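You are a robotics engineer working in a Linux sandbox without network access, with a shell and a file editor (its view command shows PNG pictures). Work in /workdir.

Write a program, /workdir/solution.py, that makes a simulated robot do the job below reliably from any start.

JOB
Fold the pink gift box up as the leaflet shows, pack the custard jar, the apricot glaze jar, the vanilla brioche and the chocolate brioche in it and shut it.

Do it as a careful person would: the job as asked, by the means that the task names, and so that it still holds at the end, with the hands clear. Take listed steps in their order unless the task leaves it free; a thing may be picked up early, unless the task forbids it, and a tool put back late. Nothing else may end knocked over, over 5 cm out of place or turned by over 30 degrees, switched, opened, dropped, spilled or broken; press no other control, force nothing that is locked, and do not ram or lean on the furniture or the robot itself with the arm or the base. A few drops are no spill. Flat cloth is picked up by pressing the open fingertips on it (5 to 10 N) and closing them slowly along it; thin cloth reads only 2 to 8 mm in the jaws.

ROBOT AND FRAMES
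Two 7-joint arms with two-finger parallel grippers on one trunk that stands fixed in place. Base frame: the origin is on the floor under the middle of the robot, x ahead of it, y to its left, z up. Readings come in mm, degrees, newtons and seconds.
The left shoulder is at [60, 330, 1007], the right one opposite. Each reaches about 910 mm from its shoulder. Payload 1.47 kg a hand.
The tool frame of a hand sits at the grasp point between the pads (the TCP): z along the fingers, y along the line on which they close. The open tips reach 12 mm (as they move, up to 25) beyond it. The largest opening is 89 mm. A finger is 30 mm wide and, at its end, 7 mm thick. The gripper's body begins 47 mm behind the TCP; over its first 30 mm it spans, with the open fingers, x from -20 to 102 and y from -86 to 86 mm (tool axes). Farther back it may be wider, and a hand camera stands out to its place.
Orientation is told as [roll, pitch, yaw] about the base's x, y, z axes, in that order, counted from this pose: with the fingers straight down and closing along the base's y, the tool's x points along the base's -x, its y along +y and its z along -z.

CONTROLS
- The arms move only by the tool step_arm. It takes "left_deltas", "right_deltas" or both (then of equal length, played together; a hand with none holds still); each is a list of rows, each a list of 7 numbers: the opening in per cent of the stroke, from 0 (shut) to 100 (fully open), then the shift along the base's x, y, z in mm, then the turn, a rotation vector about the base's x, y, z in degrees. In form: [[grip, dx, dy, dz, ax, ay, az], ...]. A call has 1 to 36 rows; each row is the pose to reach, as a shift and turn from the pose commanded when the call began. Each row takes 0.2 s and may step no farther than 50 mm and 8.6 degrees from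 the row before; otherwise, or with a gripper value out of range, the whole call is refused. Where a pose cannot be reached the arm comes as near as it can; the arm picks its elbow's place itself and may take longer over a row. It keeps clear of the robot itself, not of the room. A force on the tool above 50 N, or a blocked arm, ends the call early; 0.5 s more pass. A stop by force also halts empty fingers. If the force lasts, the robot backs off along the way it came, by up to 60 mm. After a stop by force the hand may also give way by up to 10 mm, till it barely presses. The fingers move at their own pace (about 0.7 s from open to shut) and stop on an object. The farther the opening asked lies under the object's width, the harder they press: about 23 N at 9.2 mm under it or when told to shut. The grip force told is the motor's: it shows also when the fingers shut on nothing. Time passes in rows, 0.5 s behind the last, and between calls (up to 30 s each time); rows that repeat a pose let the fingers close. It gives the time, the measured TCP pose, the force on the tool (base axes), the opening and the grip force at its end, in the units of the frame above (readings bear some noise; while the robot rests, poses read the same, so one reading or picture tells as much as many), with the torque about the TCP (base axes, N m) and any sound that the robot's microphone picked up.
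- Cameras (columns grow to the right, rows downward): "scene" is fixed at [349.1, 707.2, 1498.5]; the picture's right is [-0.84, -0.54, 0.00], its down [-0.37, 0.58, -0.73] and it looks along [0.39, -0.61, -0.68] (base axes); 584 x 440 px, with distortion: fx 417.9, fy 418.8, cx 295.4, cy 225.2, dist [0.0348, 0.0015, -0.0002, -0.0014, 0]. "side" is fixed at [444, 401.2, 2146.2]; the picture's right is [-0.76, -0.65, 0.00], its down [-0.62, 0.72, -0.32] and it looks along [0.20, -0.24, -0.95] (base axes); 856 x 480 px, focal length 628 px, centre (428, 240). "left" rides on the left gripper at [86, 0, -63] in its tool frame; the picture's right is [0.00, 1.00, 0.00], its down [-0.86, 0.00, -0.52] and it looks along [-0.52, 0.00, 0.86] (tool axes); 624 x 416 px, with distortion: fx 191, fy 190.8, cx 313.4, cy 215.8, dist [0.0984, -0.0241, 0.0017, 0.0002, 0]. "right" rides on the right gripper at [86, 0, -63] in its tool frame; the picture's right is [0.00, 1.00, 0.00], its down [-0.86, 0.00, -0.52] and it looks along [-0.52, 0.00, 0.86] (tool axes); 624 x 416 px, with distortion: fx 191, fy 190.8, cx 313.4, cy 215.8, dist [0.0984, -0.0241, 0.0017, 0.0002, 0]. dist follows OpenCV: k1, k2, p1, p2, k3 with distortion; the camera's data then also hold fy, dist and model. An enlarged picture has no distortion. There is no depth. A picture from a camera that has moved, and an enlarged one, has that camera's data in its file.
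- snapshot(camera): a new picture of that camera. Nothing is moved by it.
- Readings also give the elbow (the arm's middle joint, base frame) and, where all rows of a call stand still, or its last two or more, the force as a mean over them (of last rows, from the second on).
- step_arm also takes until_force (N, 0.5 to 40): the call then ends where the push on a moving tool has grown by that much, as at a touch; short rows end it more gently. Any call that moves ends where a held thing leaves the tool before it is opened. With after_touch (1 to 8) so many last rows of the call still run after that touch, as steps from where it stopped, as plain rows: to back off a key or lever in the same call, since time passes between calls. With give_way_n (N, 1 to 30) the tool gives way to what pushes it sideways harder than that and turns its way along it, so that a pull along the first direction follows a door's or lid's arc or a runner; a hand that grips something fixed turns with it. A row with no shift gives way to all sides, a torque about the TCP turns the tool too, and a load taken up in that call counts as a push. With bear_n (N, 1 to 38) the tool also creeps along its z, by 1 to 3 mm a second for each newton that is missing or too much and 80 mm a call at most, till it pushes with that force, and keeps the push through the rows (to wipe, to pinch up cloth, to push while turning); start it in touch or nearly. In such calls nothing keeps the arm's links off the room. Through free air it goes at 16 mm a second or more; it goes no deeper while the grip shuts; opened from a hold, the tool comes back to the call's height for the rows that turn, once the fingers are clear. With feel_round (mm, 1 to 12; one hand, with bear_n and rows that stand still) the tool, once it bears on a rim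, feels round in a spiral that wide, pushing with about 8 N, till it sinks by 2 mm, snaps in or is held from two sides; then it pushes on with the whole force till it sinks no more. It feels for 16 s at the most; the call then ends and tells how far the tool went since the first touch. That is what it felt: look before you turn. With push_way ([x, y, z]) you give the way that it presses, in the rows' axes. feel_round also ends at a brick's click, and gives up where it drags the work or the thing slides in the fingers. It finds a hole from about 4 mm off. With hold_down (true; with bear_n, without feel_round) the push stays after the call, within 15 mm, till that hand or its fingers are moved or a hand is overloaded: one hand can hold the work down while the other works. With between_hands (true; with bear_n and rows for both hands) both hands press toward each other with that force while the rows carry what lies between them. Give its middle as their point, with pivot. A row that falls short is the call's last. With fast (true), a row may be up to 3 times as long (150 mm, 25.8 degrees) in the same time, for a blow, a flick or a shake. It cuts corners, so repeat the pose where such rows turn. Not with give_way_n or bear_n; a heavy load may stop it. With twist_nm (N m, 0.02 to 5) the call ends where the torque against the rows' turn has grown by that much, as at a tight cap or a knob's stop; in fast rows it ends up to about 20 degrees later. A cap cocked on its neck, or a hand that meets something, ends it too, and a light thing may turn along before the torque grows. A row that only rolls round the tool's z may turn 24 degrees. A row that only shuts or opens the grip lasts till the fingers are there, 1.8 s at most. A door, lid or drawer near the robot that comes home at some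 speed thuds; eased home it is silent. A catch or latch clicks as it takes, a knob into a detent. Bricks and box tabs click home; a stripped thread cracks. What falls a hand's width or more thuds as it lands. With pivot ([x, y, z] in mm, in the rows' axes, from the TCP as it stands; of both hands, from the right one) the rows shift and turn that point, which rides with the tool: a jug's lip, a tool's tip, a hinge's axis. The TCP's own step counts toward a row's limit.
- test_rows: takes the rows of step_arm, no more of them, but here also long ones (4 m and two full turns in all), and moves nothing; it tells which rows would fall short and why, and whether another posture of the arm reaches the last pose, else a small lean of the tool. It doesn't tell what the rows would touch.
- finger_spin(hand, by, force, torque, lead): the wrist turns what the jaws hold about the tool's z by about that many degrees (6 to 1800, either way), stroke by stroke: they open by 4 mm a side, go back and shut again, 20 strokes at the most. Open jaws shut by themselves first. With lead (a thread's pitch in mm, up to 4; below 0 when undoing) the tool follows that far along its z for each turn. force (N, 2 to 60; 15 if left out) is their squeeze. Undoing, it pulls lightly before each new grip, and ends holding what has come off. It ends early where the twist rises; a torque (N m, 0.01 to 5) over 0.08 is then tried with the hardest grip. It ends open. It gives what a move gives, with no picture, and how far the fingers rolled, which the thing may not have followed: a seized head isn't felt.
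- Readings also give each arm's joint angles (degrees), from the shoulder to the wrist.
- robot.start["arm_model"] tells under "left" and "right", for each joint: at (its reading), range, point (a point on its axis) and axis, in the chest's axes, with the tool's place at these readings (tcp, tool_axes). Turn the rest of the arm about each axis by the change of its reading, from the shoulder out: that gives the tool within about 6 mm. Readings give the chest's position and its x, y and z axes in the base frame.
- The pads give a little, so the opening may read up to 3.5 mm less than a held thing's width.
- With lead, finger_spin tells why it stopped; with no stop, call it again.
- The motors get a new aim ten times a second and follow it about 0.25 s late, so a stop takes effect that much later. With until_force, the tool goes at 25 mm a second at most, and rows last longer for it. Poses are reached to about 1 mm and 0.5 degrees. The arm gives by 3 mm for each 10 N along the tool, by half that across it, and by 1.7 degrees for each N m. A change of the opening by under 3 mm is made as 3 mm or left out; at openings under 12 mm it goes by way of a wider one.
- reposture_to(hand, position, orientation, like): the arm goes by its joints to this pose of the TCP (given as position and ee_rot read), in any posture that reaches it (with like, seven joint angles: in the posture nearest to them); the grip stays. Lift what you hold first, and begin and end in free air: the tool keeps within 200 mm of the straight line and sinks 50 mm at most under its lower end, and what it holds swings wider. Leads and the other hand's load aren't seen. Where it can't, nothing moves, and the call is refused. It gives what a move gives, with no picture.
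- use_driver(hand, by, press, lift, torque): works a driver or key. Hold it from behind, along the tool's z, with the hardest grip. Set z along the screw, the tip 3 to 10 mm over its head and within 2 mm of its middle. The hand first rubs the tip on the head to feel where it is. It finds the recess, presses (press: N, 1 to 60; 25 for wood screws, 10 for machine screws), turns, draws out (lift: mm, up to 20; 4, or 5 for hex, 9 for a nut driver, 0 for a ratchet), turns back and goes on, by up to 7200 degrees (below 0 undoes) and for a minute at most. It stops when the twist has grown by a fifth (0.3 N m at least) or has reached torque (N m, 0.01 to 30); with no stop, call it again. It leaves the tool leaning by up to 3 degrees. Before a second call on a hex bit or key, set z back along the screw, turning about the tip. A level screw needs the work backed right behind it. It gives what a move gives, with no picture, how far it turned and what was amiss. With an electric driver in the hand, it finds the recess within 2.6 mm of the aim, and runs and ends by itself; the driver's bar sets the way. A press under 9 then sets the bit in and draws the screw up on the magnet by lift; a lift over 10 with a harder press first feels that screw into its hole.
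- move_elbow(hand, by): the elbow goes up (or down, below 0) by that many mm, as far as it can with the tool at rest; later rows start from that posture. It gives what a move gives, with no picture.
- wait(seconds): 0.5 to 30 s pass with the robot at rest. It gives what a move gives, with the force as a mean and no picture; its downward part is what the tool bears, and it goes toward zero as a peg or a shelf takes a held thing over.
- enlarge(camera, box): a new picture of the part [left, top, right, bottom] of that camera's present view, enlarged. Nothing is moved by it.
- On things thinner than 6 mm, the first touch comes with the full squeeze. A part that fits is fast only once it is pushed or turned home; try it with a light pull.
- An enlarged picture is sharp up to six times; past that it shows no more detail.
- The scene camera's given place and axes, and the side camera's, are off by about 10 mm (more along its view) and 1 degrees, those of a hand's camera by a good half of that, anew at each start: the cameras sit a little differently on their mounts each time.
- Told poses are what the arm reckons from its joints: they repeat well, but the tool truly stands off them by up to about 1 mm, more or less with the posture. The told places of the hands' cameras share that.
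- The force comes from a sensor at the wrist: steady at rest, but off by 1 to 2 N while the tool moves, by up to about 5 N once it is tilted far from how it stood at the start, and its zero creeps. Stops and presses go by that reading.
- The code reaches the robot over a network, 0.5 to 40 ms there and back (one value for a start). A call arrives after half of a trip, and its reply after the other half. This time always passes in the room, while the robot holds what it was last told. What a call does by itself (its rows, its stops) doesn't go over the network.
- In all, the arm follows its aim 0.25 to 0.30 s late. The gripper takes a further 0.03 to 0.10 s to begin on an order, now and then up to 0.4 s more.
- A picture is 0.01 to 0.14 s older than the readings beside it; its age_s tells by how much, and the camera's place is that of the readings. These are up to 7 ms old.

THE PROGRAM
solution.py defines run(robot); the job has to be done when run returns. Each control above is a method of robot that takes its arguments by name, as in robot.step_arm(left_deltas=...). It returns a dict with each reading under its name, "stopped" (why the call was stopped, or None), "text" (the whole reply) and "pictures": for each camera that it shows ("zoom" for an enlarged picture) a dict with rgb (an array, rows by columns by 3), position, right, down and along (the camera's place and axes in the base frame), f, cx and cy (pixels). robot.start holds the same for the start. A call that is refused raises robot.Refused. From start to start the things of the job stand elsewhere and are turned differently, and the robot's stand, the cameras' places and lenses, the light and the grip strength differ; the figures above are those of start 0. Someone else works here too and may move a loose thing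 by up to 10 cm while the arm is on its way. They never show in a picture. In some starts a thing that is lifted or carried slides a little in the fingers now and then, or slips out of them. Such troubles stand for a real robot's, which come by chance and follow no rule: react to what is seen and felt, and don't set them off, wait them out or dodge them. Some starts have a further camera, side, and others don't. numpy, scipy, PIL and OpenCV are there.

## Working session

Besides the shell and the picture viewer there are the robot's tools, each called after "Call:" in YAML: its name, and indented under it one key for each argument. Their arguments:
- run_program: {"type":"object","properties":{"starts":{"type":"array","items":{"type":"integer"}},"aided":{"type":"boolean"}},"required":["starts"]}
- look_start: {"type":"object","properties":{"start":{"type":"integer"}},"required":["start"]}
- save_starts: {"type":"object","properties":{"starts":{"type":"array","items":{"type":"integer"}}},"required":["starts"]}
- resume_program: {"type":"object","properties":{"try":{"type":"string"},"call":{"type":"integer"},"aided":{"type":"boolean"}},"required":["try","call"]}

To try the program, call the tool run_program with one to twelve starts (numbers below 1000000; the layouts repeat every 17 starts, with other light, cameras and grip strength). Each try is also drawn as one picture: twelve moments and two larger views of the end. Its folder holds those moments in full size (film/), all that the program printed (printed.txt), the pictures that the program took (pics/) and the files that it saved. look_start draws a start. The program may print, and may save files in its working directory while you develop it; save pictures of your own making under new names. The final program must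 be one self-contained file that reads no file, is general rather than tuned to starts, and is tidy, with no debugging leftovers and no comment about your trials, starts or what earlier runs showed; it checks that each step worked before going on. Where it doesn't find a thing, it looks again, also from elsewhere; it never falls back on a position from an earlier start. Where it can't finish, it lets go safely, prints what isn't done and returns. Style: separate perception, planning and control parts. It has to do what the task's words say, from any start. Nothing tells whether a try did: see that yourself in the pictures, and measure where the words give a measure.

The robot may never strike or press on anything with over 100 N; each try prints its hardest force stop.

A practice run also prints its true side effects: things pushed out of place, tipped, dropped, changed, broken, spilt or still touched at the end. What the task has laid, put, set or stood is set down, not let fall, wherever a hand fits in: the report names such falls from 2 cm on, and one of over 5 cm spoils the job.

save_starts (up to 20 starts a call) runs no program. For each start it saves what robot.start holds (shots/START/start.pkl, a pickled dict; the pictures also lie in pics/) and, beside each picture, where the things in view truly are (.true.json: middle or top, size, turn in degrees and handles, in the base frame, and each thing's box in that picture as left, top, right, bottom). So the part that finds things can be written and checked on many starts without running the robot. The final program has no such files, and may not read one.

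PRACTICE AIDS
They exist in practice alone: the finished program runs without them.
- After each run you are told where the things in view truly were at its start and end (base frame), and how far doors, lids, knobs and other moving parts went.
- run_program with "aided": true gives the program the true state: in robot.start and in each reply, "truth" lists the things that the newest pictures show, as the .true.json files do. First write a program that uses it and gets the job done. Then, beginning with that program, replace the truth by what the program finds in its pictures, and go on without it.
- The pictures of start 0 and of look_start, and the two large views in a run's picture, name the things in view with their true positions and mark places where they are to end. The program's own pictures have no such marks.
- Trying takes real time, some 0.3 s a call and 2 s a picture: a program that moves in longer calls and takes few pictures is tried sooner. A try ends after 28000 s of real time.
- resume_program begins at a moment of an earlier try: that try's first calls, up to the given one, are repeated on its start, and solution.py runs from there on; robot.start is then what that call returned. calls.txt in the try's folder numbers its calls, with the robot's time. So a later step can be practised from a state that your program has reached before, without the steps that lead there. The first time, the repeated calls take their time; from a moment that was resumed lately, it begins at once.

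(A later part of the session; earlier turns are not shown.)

View /workdir/view/scenes0.png

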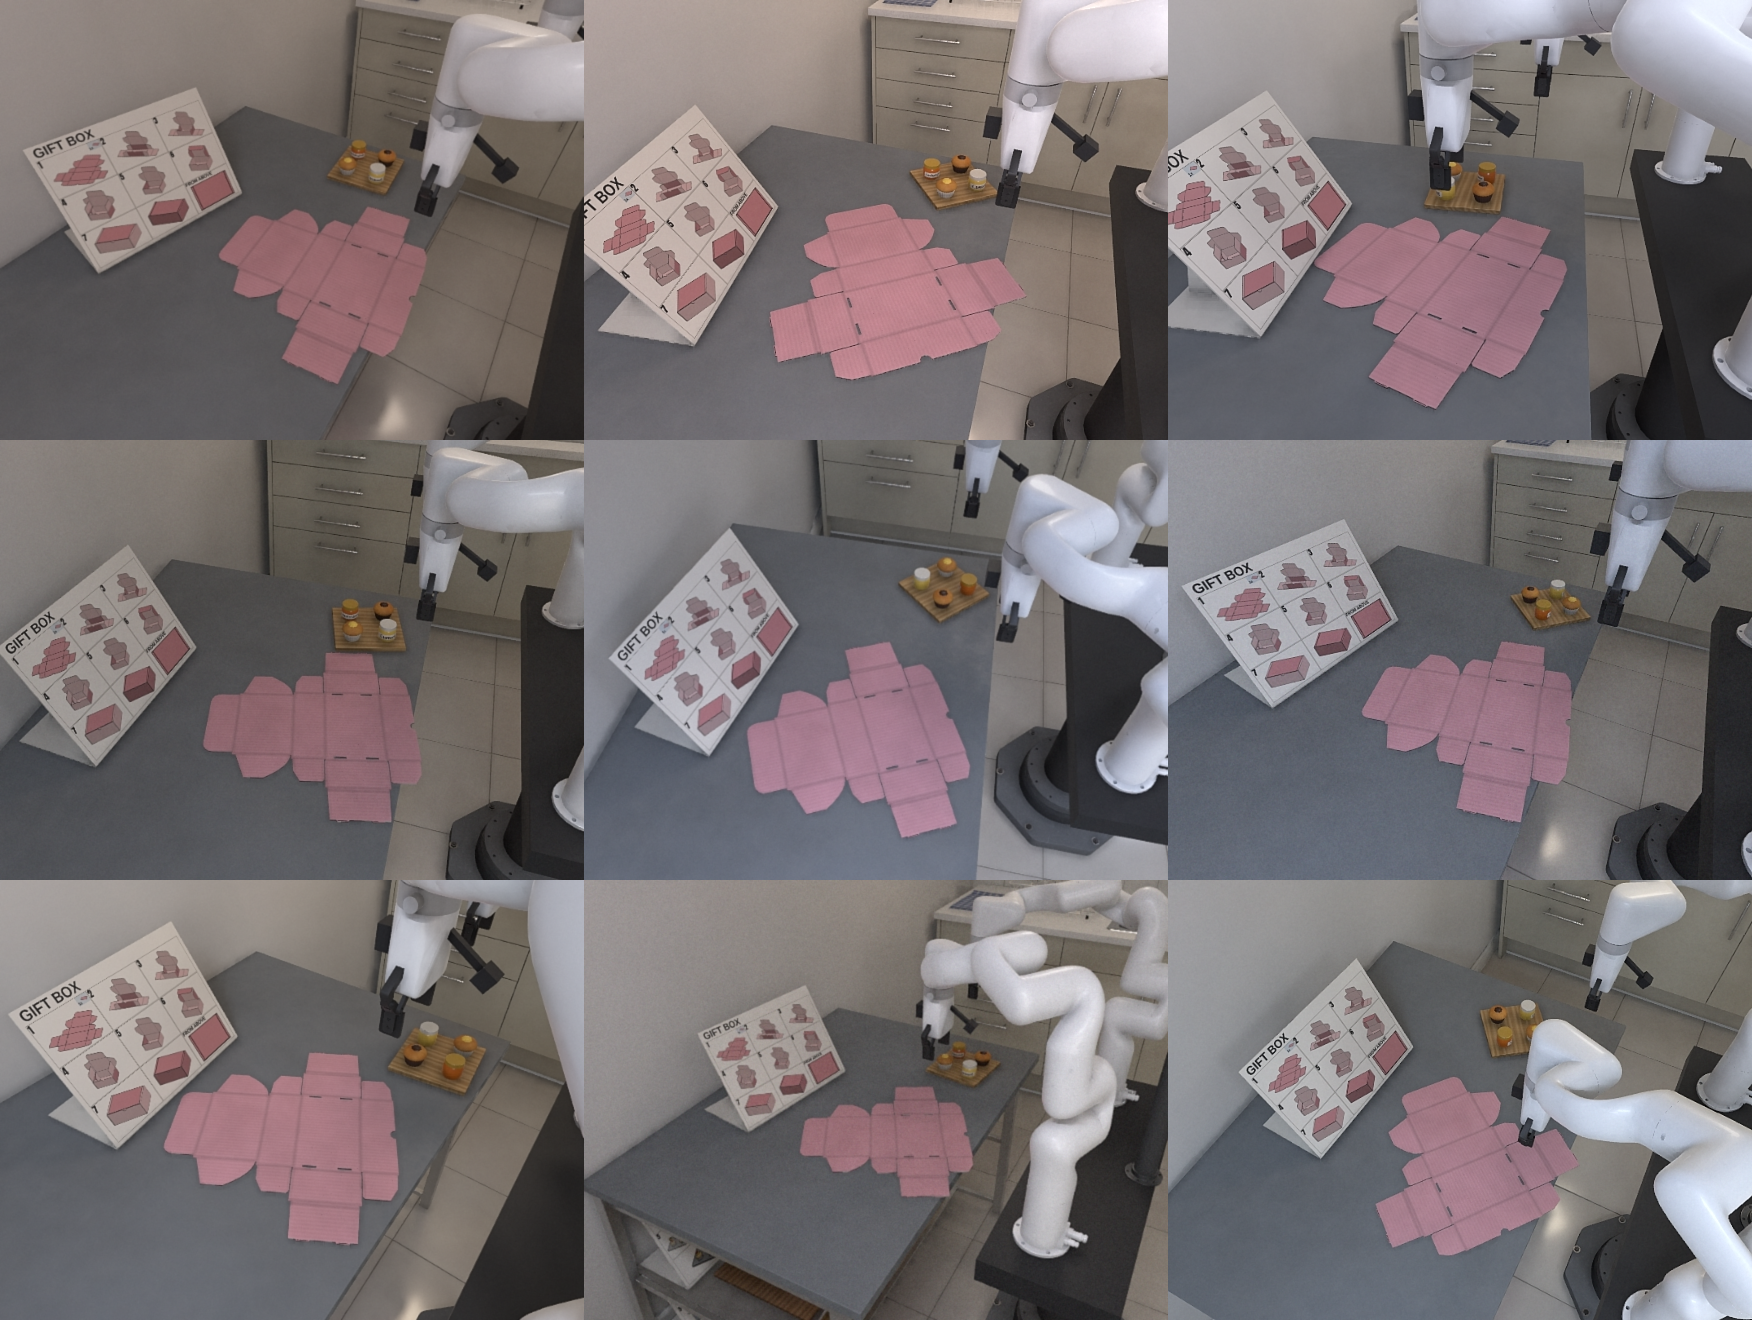

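View /workdir/view/scenes1.png

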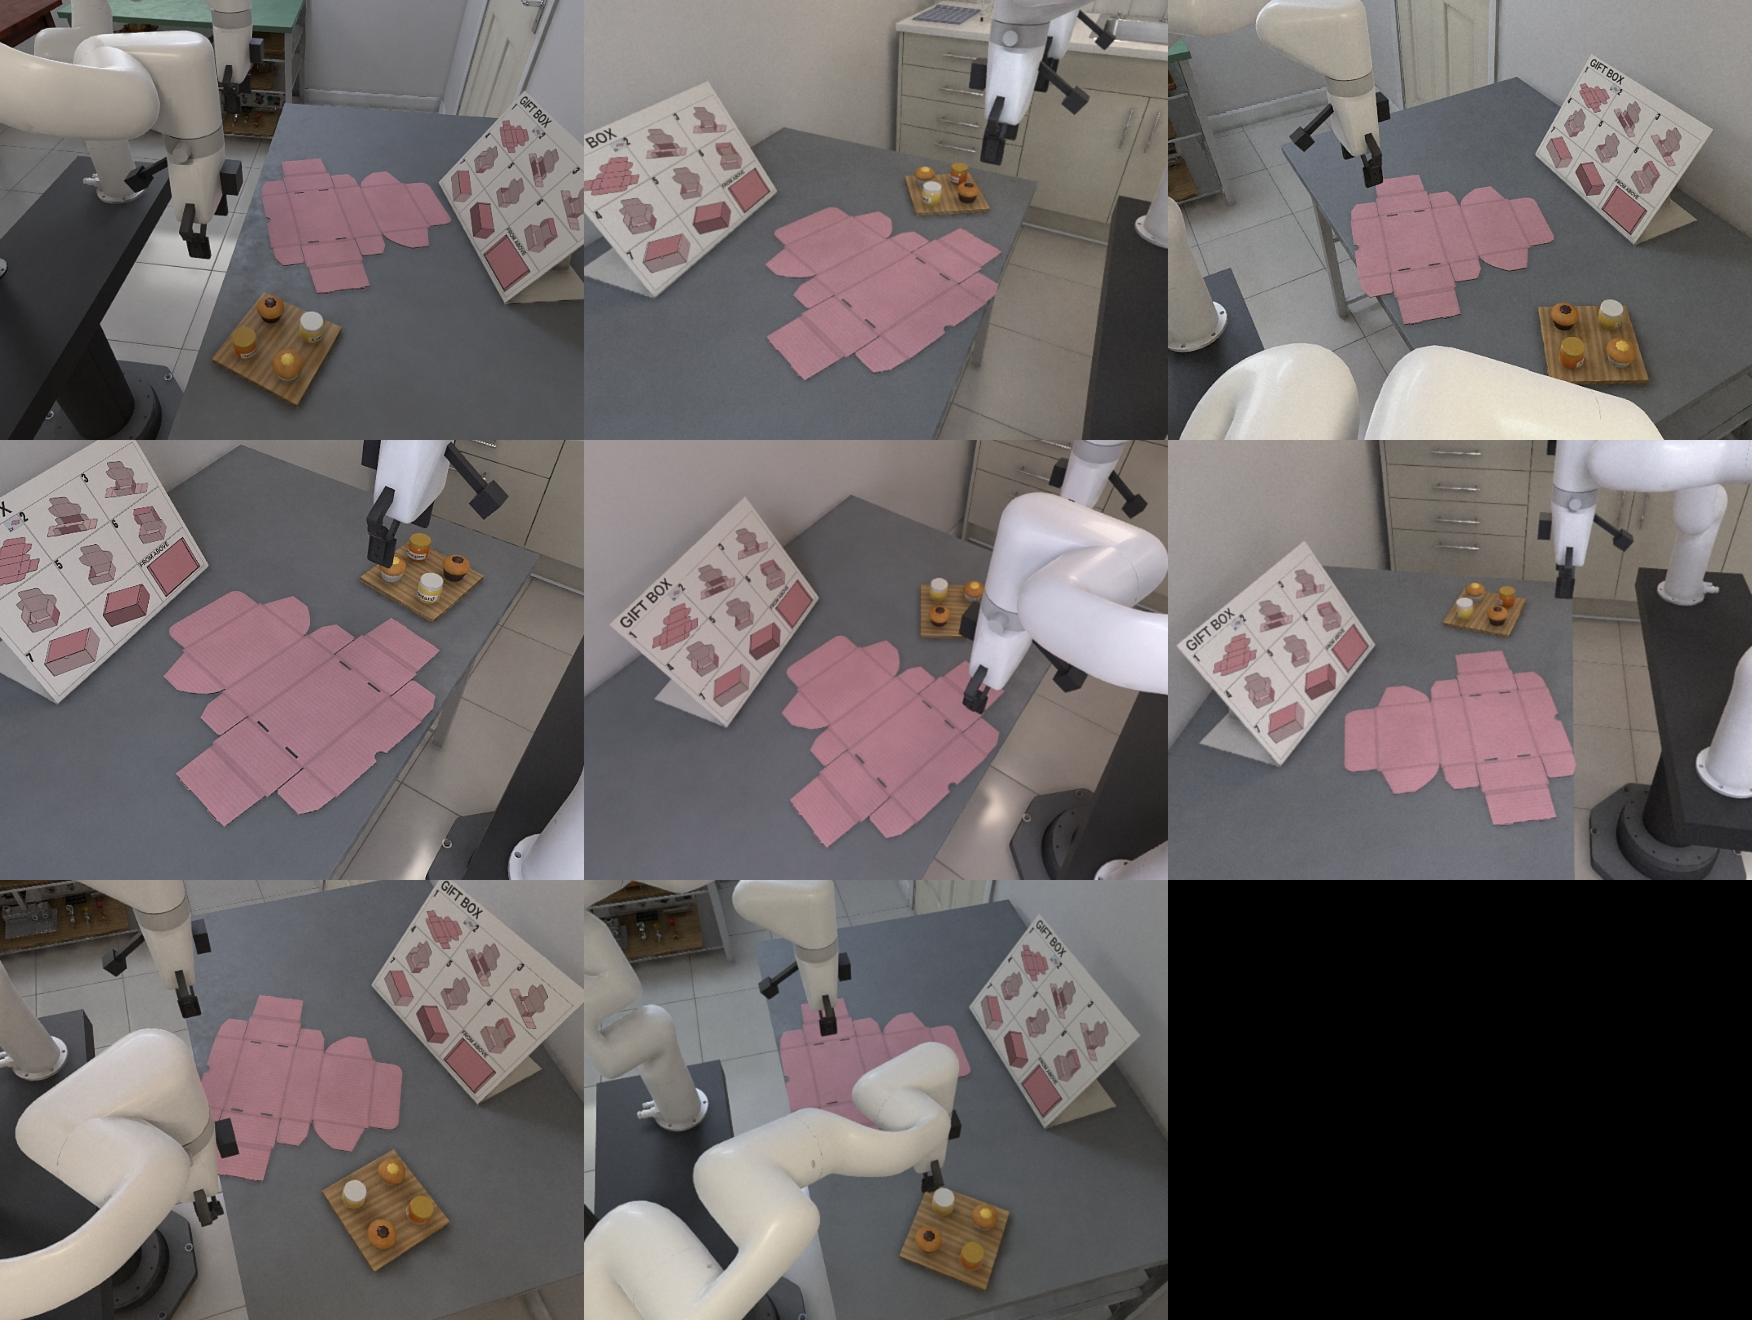

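```bash
cd /workdir; cat > solution.py <<'E'
import numpy as np
def run(robot):
    r=robot.enlarge(camera="side", box=[130,60,380,280]); print(r["text"])
    print({k:(v if k!='rgb' else v.shape) for k,v in r["pictures"]["zoom"].items()})
    r=robot.enlarge(camera="side", box=[320,190,560,430])
    # move left camera over leaflet
    rows=[[100,i*25,i*8,i*10,0,-i*4,0] for i in range(1,11)]
    r=robot.step_arm(left_deltas=rows); print(r["text"]); print(r.keys(), r["pictures"].keys())
    r=robot.snapshot(camera="left"); print(r["text"]); print(r.keys())
    print(r.get("truth"))
    r=robot.enlarge(camera="left", box=[200,80,430,300])
    print([a for a in dir(robot) if not a.startswith('__')])
E
```

```text
(no output)
```

Call:
run_program:
  starts: [0]
  aided: true

```text
start 0: the program ran to its end; ended at 3 s after 5 calls; force stops 0; side effects: none; picture: runs/002_start0/film.png
truly, at the start (base frame, mm): pink gift box middle [562.0, 131.0, 741.0], turned -84.0 degrees; custard jar middle [673.0, -223.0, 774.0], turned -175.0 degrees; pink gift box inside top [566.0, 132.0, 743.0], turned -84.0 degrees; apricot glaze jar middle [771.0, -304.0, 774.0], turned -175.0 degrees; vanilla brioche middle [762.0, -215.0, 774.0], turned 5.0 degrees; chocolate brioche middle [681.0, -313.0, 774.0], turned 5.0 degrees; pink gift box front wall middle [463.0, 121.0, 741.0], turned to 0.0 degrees (shut 90.0, open 0.0); pink gift box right front ear middle [477.0, -7.0, 741.0], turned to 0.0 degrees (shut 90.0, open 0.0); pink gift box left front ear middle [451.0, 249.0, 741.0], turned to -0.0 degrees (shut 90.0, open 0.0); pink gift box right outer wall middle [576.0, -7.0, 741.0], turned to 0.0 degrees (shut 90.0, open 0.0); pink gift box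 left outer wall middle [548.0, 270.0, 741.0], turned to 0.0 degrees (shut 90.0, open 0.0); pink gift box right wall top middle [580.0, -46.0, 741.0], turned to 0.0 degrees (shut 90.0, open 0.0); pink gift box back wall middle [661.0, 141.0, 741.0], turned to -0.0 degrees (shut 90.0, open 0.0); pink gift box left wall top middle [544.0, 308.0, 741.0], turned to 0.0 degrees (shut 90.0, open 0.0); pink gift box right inner wall middle [584.0, -84.0, 741.0], turned to 0.0 degrees (shut 90.0, open 0.0); pink gift box right back ear middle [673.0, 13.0, 741.0], turned to 0.0 degrees (shut 90.0, open 0.0)
truly, at the end (base frame, mm): pink gift box middle [562.0, 131.0, 741.0], turned -84.0 degrees; custard jar middle [673.0, -223.0, 774.0], turned -175.0 degrees; pink gift box inside top [566.0, 132.0, 743.0], turned -84.0 degrees; apricot glaze jar middle [771.0, -304.0, 774.0], turned -175.0 degrees; vanilla brioche middle [762.0, -215.0, 774.0], turned 5.0 degrees; chocolate brioche middle [681.0, -313.0, 774.0], turned 5.0 degrees; pink gift box back wall middle [661.0, 141.0, 741.0], turned to -0.0 degrees (shut 90.0, open 0.0); pink gift box lid middle [759.0, 151.0, 741.0], turned to -0.0 degrees (shut 90.0, open 0.0); pink gift box left lid wing middle [747.0, 270.0, 741.0], turned to 0.0 degrees (shut 90.0, open 0.0); pink gift box left back ear middle [647.0, 269.0, 741.0], turned to 0.0 degrees (shut 90.0, open 0.0); pink gift box tuck flap middle [852.0, 161.0, 741.0], turned to -0.0 degrees (shut 90.0, open 0.0); pink gift box right lid wing middle [771.0, 33.0, 741.0], turned to 0.0 degrees (shut 90.0, open 0.0); pink gift box left outer wall middle [548.0, 270.0, 741.0], turned to 0.0 degrees (shut 90.0, open 0.0); pink gift box right back ear middle [673.0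, 13.0, 741.0], turned to 0.0 degrees (shut 90.0, open 0.0); pink gift box left wall top middle [544.0, 308.0, 741.0], turned to 0.0 degrees (shut 90.0, open 0.0); pink gift box right inner wall middle [584.0, -84.0, 741.0], turned to 0.0 degrees (shut 90.0, open 0.0)
truly, parts that move: pink gift box front wall turns from 90 (shut) to 0 (open) degrees: 0 at the start, 0 to 0 on the way, 0 at the end; pink gift box right front ear turns from 90 (shut) to 0 (open) degrees: 0 at the start, 0 to 0 on the way, 0 at the end; pink gift box left front ear turns from 90 (shut) to 0 (open) degrees: -0 at the start, -0 to -0 on the way, -0 at the end; pink gift box right outer wall turns from 90 (shut) to 0 (open) degrees: 0 at the start, 0 to 0 on the way, 0 at the end; pink gift box left outer wall turns from 90 (shut) to 0 (open) degrees: 0 at the start, 0 to 0 on the way, 0 at the end; pink gift box right wall top turns from 90 (shut) to 0 (open) degrees: 0 at the start, 0 to 0 on the way, 0 at the end; pink gift box back wall turns from 90 (shut) to 0 (open) degrees: -0 at the start, -0 to -0 on the way, -0 at the end; pink gift box left wall top turns from 90 (shut) to 0 (open) degrees: 0 at the start, 0 to 0 on the way, 0 at the end
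': [45.0, 45.0, 44.0], 'yaw': -175.0, 'tilt': 0, 'foot_top_z': [752.0, 796.0]}, {'name': 'vanilla brioche', 'centre': [762.0, -215.0, 774.0], 'size': [54.0, 54.0, 44.0], 'yaw': 5.0, 'tilt': 0, 'foot_top_z': [752.0, 796.0]}, {'name': 'chocolate brioche', 'centre': [681.0, -313.0, 774.0], 'size': [54.0, 54.0, 44.0], 'yaw': 5.0, 'tilt': 0, 'foot_top_z': [752.0, 796.0]}, {'name': 'pink gift box back wall', 'centre': [661.0, 141.0, 741.0], 'moves': 'turns', 'axis': [0.1, -0.99, 0.0], 'pivot': [626.0, 138.0, 741.0], 'now': -0.0, 'shut_open': [90.0, 0.0]}, {'name': 'pink gift box lid', 'centre': [759.0, 151.0, 741.0], 'moves': 'turns', 'axis': [0.1, -0.99, 0.0], 'pivot': [696.0, 145.0, 741.0], 'now': -0.0, 'shut_open': [90.0, 0.0]}, {'name': 'pink gift box left lid wing', 'centre': [747.0, 270.0, 741.0], 'handles': [[757.0, 298.0, 741.0]], 'moves': 'turns', 'axis': [0.99, 0.1, 0.0], 'pivot': [748.0, 243.0, 741.0], 'now': 0.0, 'shut_open': [90.0, 0.0]}, {'name': 'pink gift box left back ear', 'centre': [647.0, 269.0, 741.0], 'handles': [[640.0, 292.0, 741.0]], 'moves': 'turns', 'axis': [0.99, 0.1, 0.0], 'pivot': [652.0, 241.0, 741.0], 'now': 0.0, 'shut_open': [90.0, 0.0]}, {'name': 'pink gift box tuck flap', 'centre': [852.0, 161.0, 741.0], 'handles': [[876.0, 163.0, 741.0]], 'moves': 'turns', 'axis': [0.1, -0.99, 0.0], 'pivot': [820.0, 158.0, 741.0], 'now': -0.0, 'shut_open': [90.0, 0.0]}, {'name': 'pink gift box right lid wing', 'centre': [771.0, 33.0, 741.0], 'handles': [[787.0, 7.0, 741.0]], 'moves': 'turns', 'axis': [-0.99, -0.1, 0.0], 'pivot': [766.0, 60.0, 741.0], 'now': 0.0, 'shut_open': [90.0, 0.0]}, {'name': 'pink gift box left outer wall', 'centre': [548.0, 270.0, 741.0], 'moves': 'turns', 'axis': [0.99, 0.1, 0.0], 'pivot': [552.0, 234.0, 741.0], 'now': 0.0, 'shut_open':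 [90.0, 0.0]}, {'name': 'pink gift box right back ear', 'centre': [673.0, 13.0, 741.0], 'handles': [[671.0, -10.0, 741.0]], 'moves': 'turns', 'axis': [-0.99, -0.1, 0.0], 'pivot': [672.0, 42.0, 741.0], 'now': 0.0, 'shut_open': [90.0, 0.0]}, {'name': 'pink gift box left wall top', 'centre': [544.0, 308.0, 741.0], 'moves': 'turns', 'axis': [0.99, 0.1, 0.0], 'pivot': [544.0, 305.0, 741.0], 'now': 0.0, 'shut_open': [90.0, 0.0]}, {'name': 'pink gift box right inner wall', 'centre': [584.0, -84.0, 741.0], 'handles': [[587.0, -111.0, 741.0]], 'moves': 'turns', 'axis': [-0.99, -0.1, 0.0], 'pivot': [580.0, -49.0, 741.0], 'now': 0.0, 'shut_open': [90.0, 0.0]}]
['Refused', '_answer', '_n', 'start']
```

```bash
cd /workdir; ls -R runs; cat runs/002_start0/calls.txt; head -c 3000 runs/002_start0/printed.txt
```

```text
runs:
002_start0

runs/002_start0:
calls.txt
film
film.png
pics
printed.txt
solution.py

runs/002_start0/film:
00_0s.png
01_0s.png
02_0s.png
03_0s.png
04_0s.png
05_0s.png
06_3s.png
07_3s.png
08_3s.png
09_3s.png
10_3s.png
11_3s.png

runs/002_start0/pics:
000_left.json
000_left.png
000_right.json
000_right.png
000_scene.json
000_scene.png
000_side.json
000_side.png
001_zoom.json
001_zoom.png
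002_zoom.json
002_zoom.png
004_left.json
004_left.png
005_zoom.json
005_zoom.png
1 0.1 s enlarge
2 0.1 s enlarge
3 2.6 s step_arm
4 2.6 s snapshot
5 2.6 s enlarge
2.18 times; it has an f, cx and cy of its own
{'position': array([ 444. ,  401.2, 2146.2]), 'right': array([-0.7606, -0.6492,  0.    ]), 'down': array([-0.6161,  0.7219, -0.3152]), 'along': array([ 0.2046, -0.2398, -0.949 ]), 'f': 1371.3, 'cx': 805.5, 'cy': 392.7, 'age_s': 0.106, 'rgb': (480, 856, 3)}
time: 2.6
left_position: [700.4, 186.9, 1124.8]
left_ee_rot: [-0.2, -40.0, 0.0]
left_wrist_force: [-0.2, -0.3, 0.5]
left_ft_torque: [-0.02, -0.03, 0.0]
left_opening: 88.9
left_gripper_force: 0.0
left_joint angles: [18.6, 8.0, -4.3, 98.2, -14.8, 35.7, -156.4]
left_elbow: [149.1, 304.0, 1289.9]
right_position: [379.9, -264.1, 1083.5]
right_ee_rot: [0.0, -0.1, 0.0]
right_wrist_force: [0.0, -0.2, 0.0]
right_ft_torque: [0.03, 0.0, 0.0]
right_opening: 88.9
right_gripper_force: 0.0
right_joint angles: [73.8, -44.5, -40.5, 123.5, -27.2, 92.8, -139.0]
right_elbow: [43.9, -509.0, 1244.0]
left joints allow a turn about the tool's z of: [20.0, -340.0]
chest position: [-0.2, 0.0, 1007.1]
chest axes: [[1.0, 0.0, 0.0001], [0.0, 1.0, 0.0], [-0.0001, 0.0, 1.0]]
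dict_keys(['stopped', 'text', 'time', 'left_position', 'left_ee_rot', 'left_wrist_force', 'left_ft_torque', 'left_opening', 'left_gripper_force', 'left_joint angles', 'left_elbow', 'right_position', 'right_ee_rot', 'right_wrist_force', 'right_ft_torque', 'right_opening', 'right_gripper_force', 'right_joint angles', 'right_elbow', "left joints allow a turn about the tool's z of", 'chest position', 'chest axes', 'truth', 'pictures']) dict_keys([])
taken
dict_keys(['stopped', 'text', 'taken', 'truth', 'pictures'])
[{'name': 'pink gift box', 'centre': [562.0, 131.0, 741.0], 'size': [206.0, 128.0, 3.0], 'yaw': -84.0, 'tilt': 0, 'foot_top_z': [740.0, 743.0]}, {'name': 'custard jar', 'centre': [673.0, -223.0, 774.0], 'size': [45.0, 45.0, 44.0], 'yaw': -175.0, 'tilt': 0, 'foot_top_z': [752.0, 796.0]}, {'name': 'pink gift box inside', 'top': [566.0, 132.0, 743.0], 'size': [162.0, 101.0], 'yaw': -84.0}, {'name': 'apricot glaze jar', 'centre': [771.0, -304.0, 774.0], 'size': [45.0, 45.0, 44.0], 'yaw': -175.0, 'tilt': 0, 'foot_top_z': [752.0, 796.0]}, {'name': 'vanilla brioche', 'centre': [762.0, -215.0, 774.0], 'size': [54.0, 54.0, 44.0], 'yaw': 5.0, 'tilt': 0, 'foot_top_z': [752.0, 796.0]}, {'name': 'chocolate brioche', 'centre': [681.0, -313.0, 774.0], 'size': [54.0, 54.0, 44.0], 'yaw': 5.0, 'tilt': 0, 'foot_top_z': [752.0, 796.0]}, {'name': 'pink gift box back wall', 'centre': [661.0, 141.0, 741.0], 'moves': 'turns', 'axis': [0.1, -0.99, 0.0], 'pivot': [626.0, 138.0, 741.0], 'now': -0.0, 'shut_open': [90.0, 0.0]}, {'name': 'pink gift box lid', 'centre': [759.0, 151.0, 741.0], 'moves': 'turns', 'axis': [0.1, -0.99, 0.0], 'pivot': [696.0, 145.0, 741.0], 'now': -0.0, 'shut_open': [90.0, 0.0]}, {'name': 'pink gift box left lid wing', 'centre': [747.0, 270.0, 741.0], 'handles': [[757.0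, 298.0, 741.0]], 'moves': 'turns', 'axis': [0.99, 0.1, 0.0], 'pivot': [748.0, 243.0, 741.0], 'now': 0.0, 'shut_open': [90.0, 0.0]}, {'name
```

View /workdir/runs/002_start0/film.png

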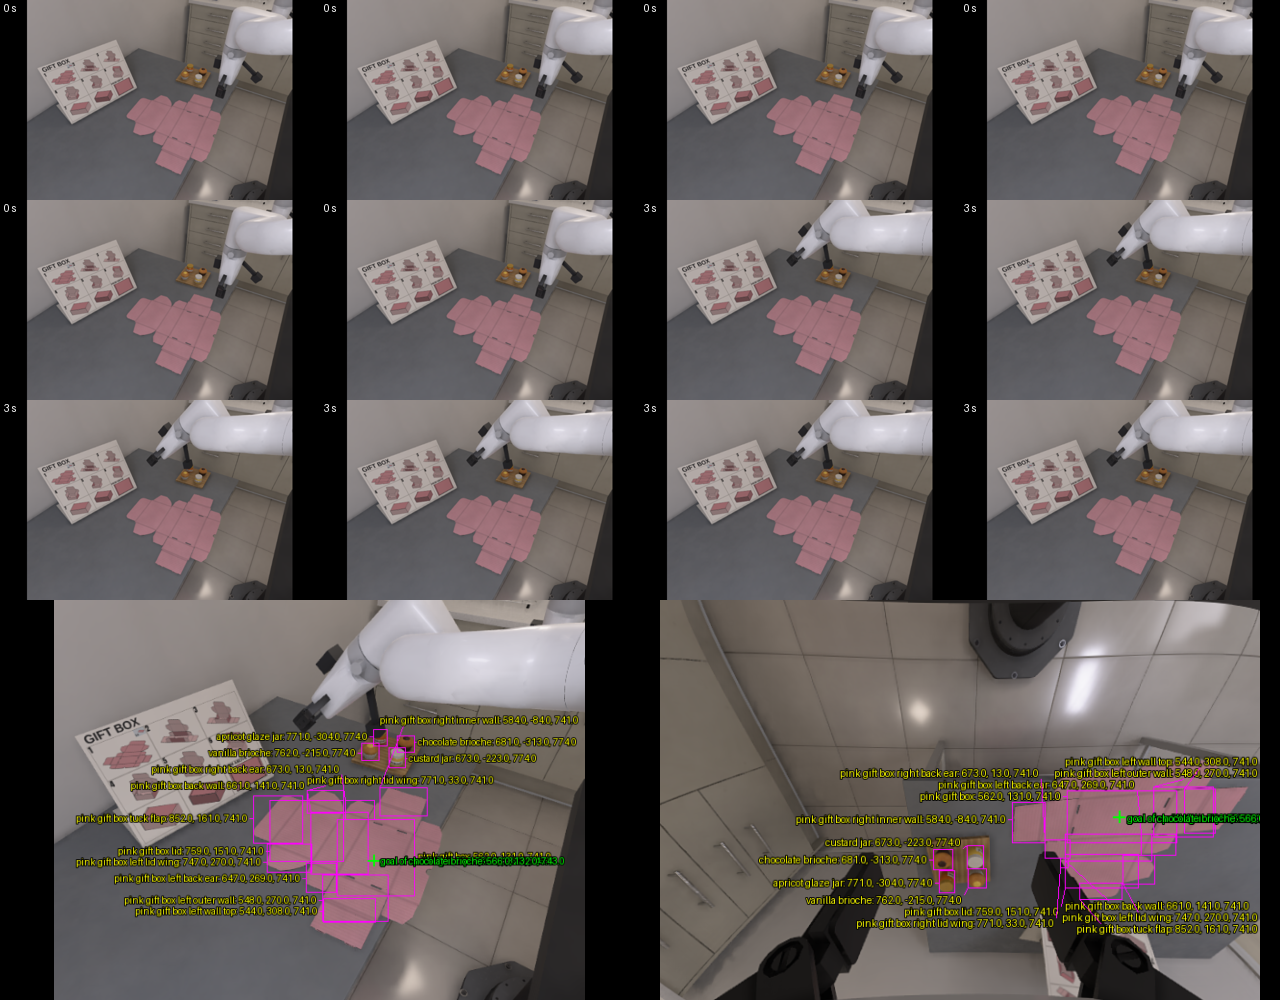

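View /workdir/runs/002_start0/pics/001_zoom.png

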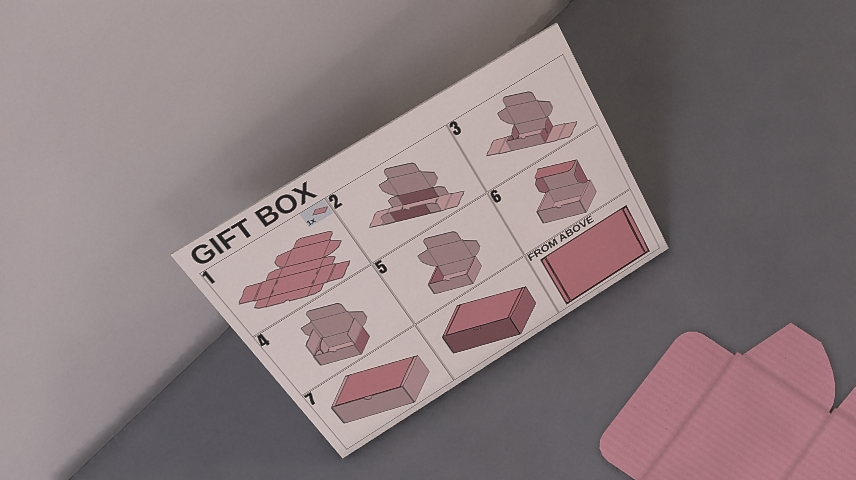

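View /workdir/runs/002_start0/pics/002_zoom.png

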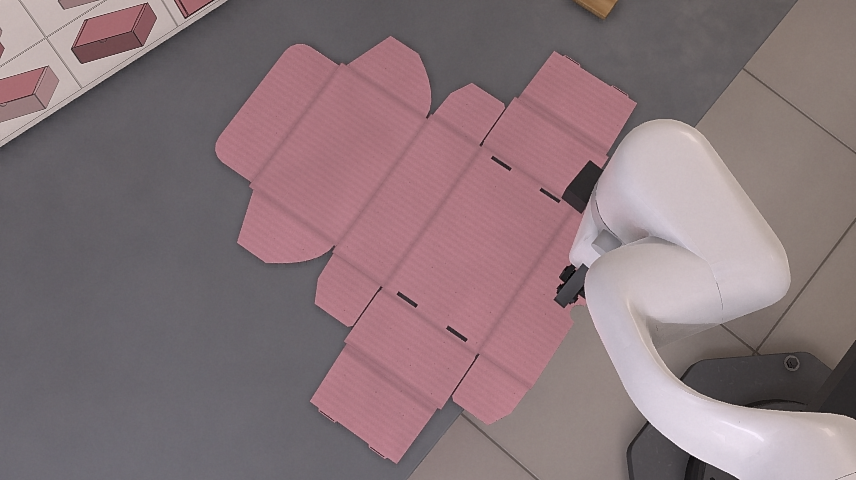

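View /workdir/runs/002_start0/pics/005_zoom.png

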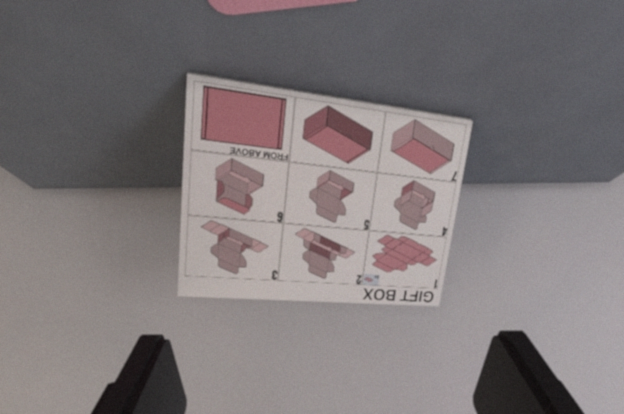

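```bash
cd /workdir; cat > solution.py <<'E'
import numpy as np, pickle
def run(robot):
    # move left out of the way
    rows=[[100,-i*10,i*40,i*5,0,0,0] for i in range(1,11)]
    r=robot.step_arm(left_deltas=rows)
    for b in ([150,130,260,215],[210,100,320,175],[160,170,280,250],[220,130,330,200],[190,200,310,265],[255,150,365,225]):
        r=robot.enlarge(camera="side", box=b)
    r=robot.enlarge(camera="side", box=[320,195,560,430])
    for b in ([325,200,450,280],[325,260,450,340],[430,200,555,280],[430,260,555,340],[370,310,510,385],[370,360,510,435]):
        r=robot.enlarge(camera="side", box=b)
    r=robot.enlarge(camera="side", box=[460,100,570,205])
    r=robot.enlarge(camera="scene", box=[325,135,410,195])
E
```

```text
(no output)
```

Call:
run_program:
  starts: [0]

```text
start 0: the program ran to its end; ended at 4 s after 16 calls; force stops 0; side effects: none; picture: runs/003_start0/film.png
truly, at the start (base frame, mm): pink gift box middle [562.0, 131.0, 741.0], turned -84.0 degrees; custard jar middle [673.0, -223.0, 774.0], turned -175.0 degrees; pink gift box inside top [566.0, 132.0, 743.0], turned -84.0 degrees; apricot glaze jar middle [771.0, -304.0, 774.0], turned -175.0 degrees; vanilla brioche middle [762.0, -215.0, 774.0], turned 5.0 degrees; chocolate brioche middle [681.0, -313.0, 774.0], turned 5.0 degrees; pink gift box front wall middle [463.0, 121.0, 741.0], turned to 0.0 degrees (shut 90.0, open 0.0); pink gift box right front ear middle [477.0, -7.0, 741.0], turned to 0.0 degrees (shut 90.0, open 0.0); pink gift box left front ear middle [451.0, 249.0, 741.0], turned to -0.0 degrees (shut 90.0, open 0.0); pink gift box right outer wall middle [576.0, -7.0, 741.0], turned to 0.0 degrees (shut 90.0, open 0.0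); pink gift box left outer wall middle [548.0, 270.0, 741.0], turned to 0.0 degrees (shut 90.0, open 0.0); pink gift box right wall top middle [580.0, -46.0, 741.0], turned to 0.0 degrees (shut 90.0, open 0.0); pink gift box back wall middle [661.0, 141.0, 741.0], turned to -0.0 degrees (shut 90.0, open 0.0); pink gift box left wall top middle [544.0, 308.0, 741.0], turned to 0.0 degrees (shut 90.0, open 0.0); pink gift box right inner wall middle [584.0, -84.0, 741.0], turned to 0.0 degrees (shut 90.0, open 0.0); pink gift box right back ear middle [673.0, 13.0, 741.0], turned to 0.0 degrees (shut 90.0, open 0.0)
truly, at the end (base frame, mm): pink gift box middle [562.0, 131.0, 741.0], turned -84.0 degrees; custard jar middle [673.0, -223.0, 774.0], turned -175.0 degrees; pink gift box inside top [566.0, 132.0, 743.0], turned -84.0 degrees; apricot glaze jar middle [771.0, -304.0, 774.0], turned -175.0 degrees; vanilla brioche middle [762.0, -215.0, 774.0], turned 5.0 degrees; chocolate brioche middle [681.0, -313.0, 774.0], turned 5.0 degrees; pink gift box left inner wall middle [540.0, 346.0, 741.0], turned to 0.0 degrees (shut 90.0, open 0.0); pink gift box left front ear middle [451.0, 249.0, 741.0], turned to -0.0 degrees (shut 90.0, open 0.0); pink gift box left wall top middle [544.0, 308.0, 741.0], turned to 0.0 degrees (shut 90.0, open 0.0); pink gift box right inner wall middle [584.0, -84.0, 741.0], turned to 0.0 degrees (shut 90.0, open 0.0); pink gift box right front ear middle [477.0, -7.0, 741.0], turned to 0.0 degrees (shut 90.0, open 0.0)
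truly, parts that move: pink gift box front wall turns from 90 (shut) to 0 (open) degrees: 0 at the start, 0 to 0 on the way, 0 at the end; pink gift box right front ear turns from 90 (shut) to 0 (open) degrees: 0 at the start, 0 to 0 on the way, 0 at the end; pink gift box left front ear turns from 90 (shut) to 0 (open) degrees: -0 at the start, -0 to -0 on the way, -0 at the end; pink gift box right outer wall turns from 90 (shut) to 0 (open) degrees: 0 at the start, 0 to 0 on the way, 0 at the end; pink gift box left outer wall turns from 90 (shut) to 0 (open) degrees: 0 at the start, 0 to 0 on the way, 0 at the end; pink gift box right wall top turns from 90 (shut) to 0 (open) degrees: 0 at the start, 0 to 0 on the way, 0 at the end; pink gift box back wall turns from 90 (shut) to 0 (open) degrees: -0 at the start, -0 to -0 on the way, -0 at the end; pink gift box left wall top turns from 90 (shut) to 0 (open) degrees: 0 at the start, 0 to 0 on the way, 0 at the end
```

```bash
cd /workdir; ls runs/003_start0/pics; python3 -c "
from PIL import Image
ims=[Image.open(f'runs/003_start0/pics/{i:03d}_zoom.png').convert('RGB') for i in range(2,8)]
m=Image.new('RGB',(856*2,480*3))
for i,im in enumerate(ims): m.paste(im,((i%2)*856,(i//2)*480))
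m.save('view/leaflet.png')
"
```

```text
000_left.json
000_left.png
000_right.json
000_right.png
000_scene.json
000_scene.png
000_side.json
000_side.png
002_zoom.json
002_zoom.png
003_zoom.json
003_zoom.png
004_zoom.json
004_zoom.png
005_zoom.json
005_zoom.png
006_zoom.json
006_zoom.png
007_zoom.json
007_zoom.png
008_zoom.json
008_zoom.png
009_zoom.json
009_zoom.png
010_zoom.json
010_zoom.png
011_zoom.json
011_zoom.png
012_zoom.json
012_zoom.png
013_zoom.json
013_zoom.png
014_zoom.json
014_zoom.png
015_zoom.json
015_zoom.png
016_zoom.json
016_zoom.png
```

View /workdir/view/leaflet.png

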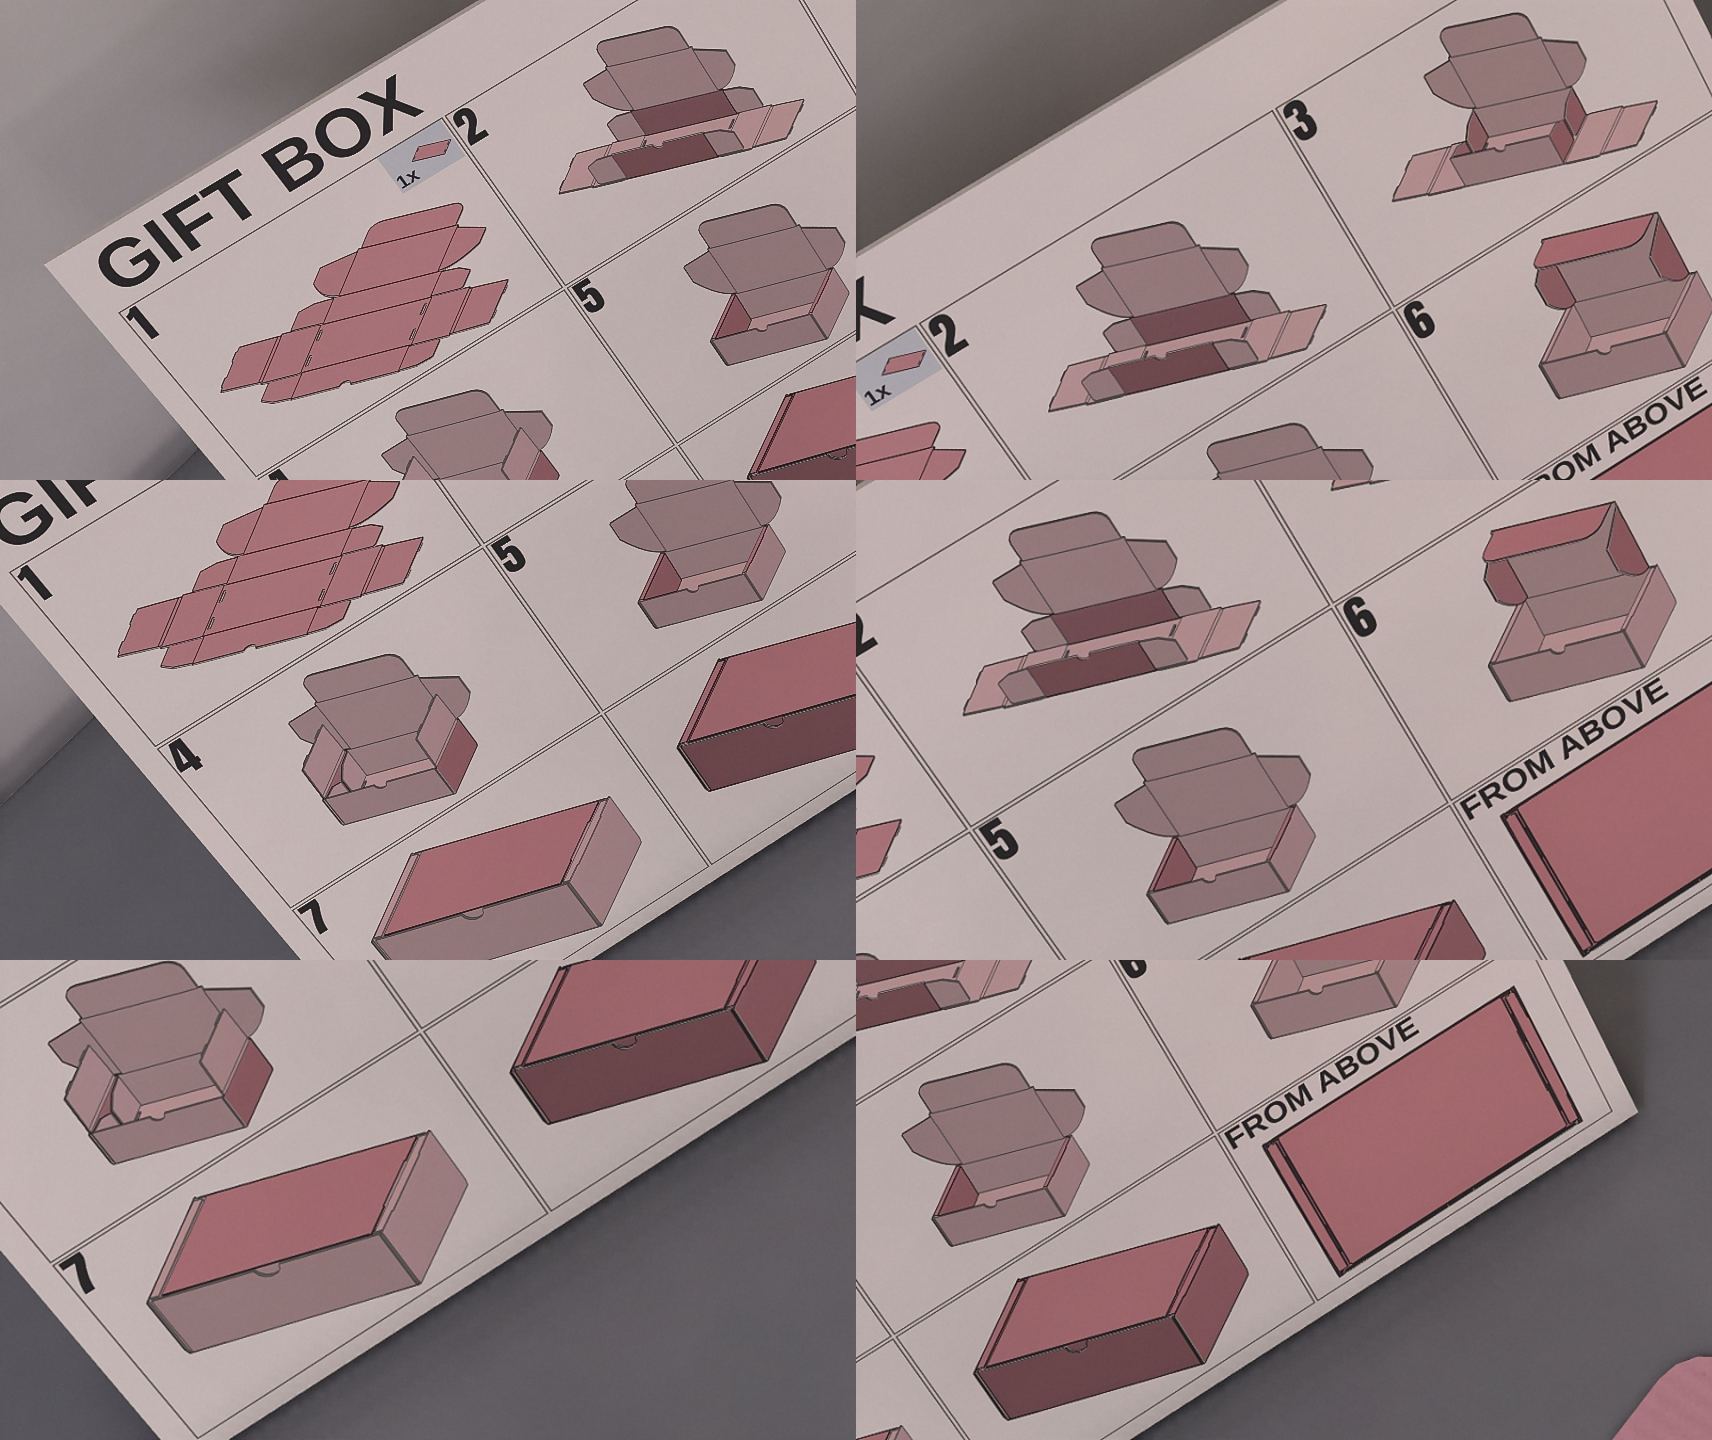

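```bash
cd /workdir; cat > /tmp/rect.py <<'E'
import json,numpy as np,cv2
def load(p):
    c=json.load(open(p+'.json')); im=cv2.imread(p+'.png'); return c,im
def proj(c,P):
    d=P-np.array(c['position']); x=d@np.array(c['right']); y=d@np.array(c['down']); z=d@np.array(c['along'])
    return np.stack([c['cx']+c['f']*x/z, c['cy']+c.get('fy',c['f'])*y/z],-1)
# box frame: u = toward lid (base x approx), v = left
a=np.radians(6.0); U=np.array([np.cos(a),np.sin(a),0]); V=np.array([-np.sin(a),np.cos(a),0]); C=np.array([562,131,743.])
S=2.5
us,vs=np.meshgrid(np.arange(350,-160,-1/S),np.arange(290,-290,-1/S),indexing='ij')
P=C+us[...,None]*U+vs[...,None]*V
out=np.zeros(us.shape+(3,),np.uint8)
for i in [8,9,10,11,12,13,14]:
    c,im=load(f'runs/003_start0/pics/{i:03d}_zoom')
    q=proj(c,P).astype(np.float32)
    w=cv2.remap(im,q[...,0],q[...,1],cv2.INTER_CUBIC)
    m=(q[...,0]>2)&(q[...,0]<im.shape[1]-3)&(q[...,1]>2)&(q[...,1]<im.shape[0]-3)
    out[m]=w[m]
cv2.imwrite('view/rect.png',out)
E
python3 /tmp/rect.py
```

```text
(no output)
```

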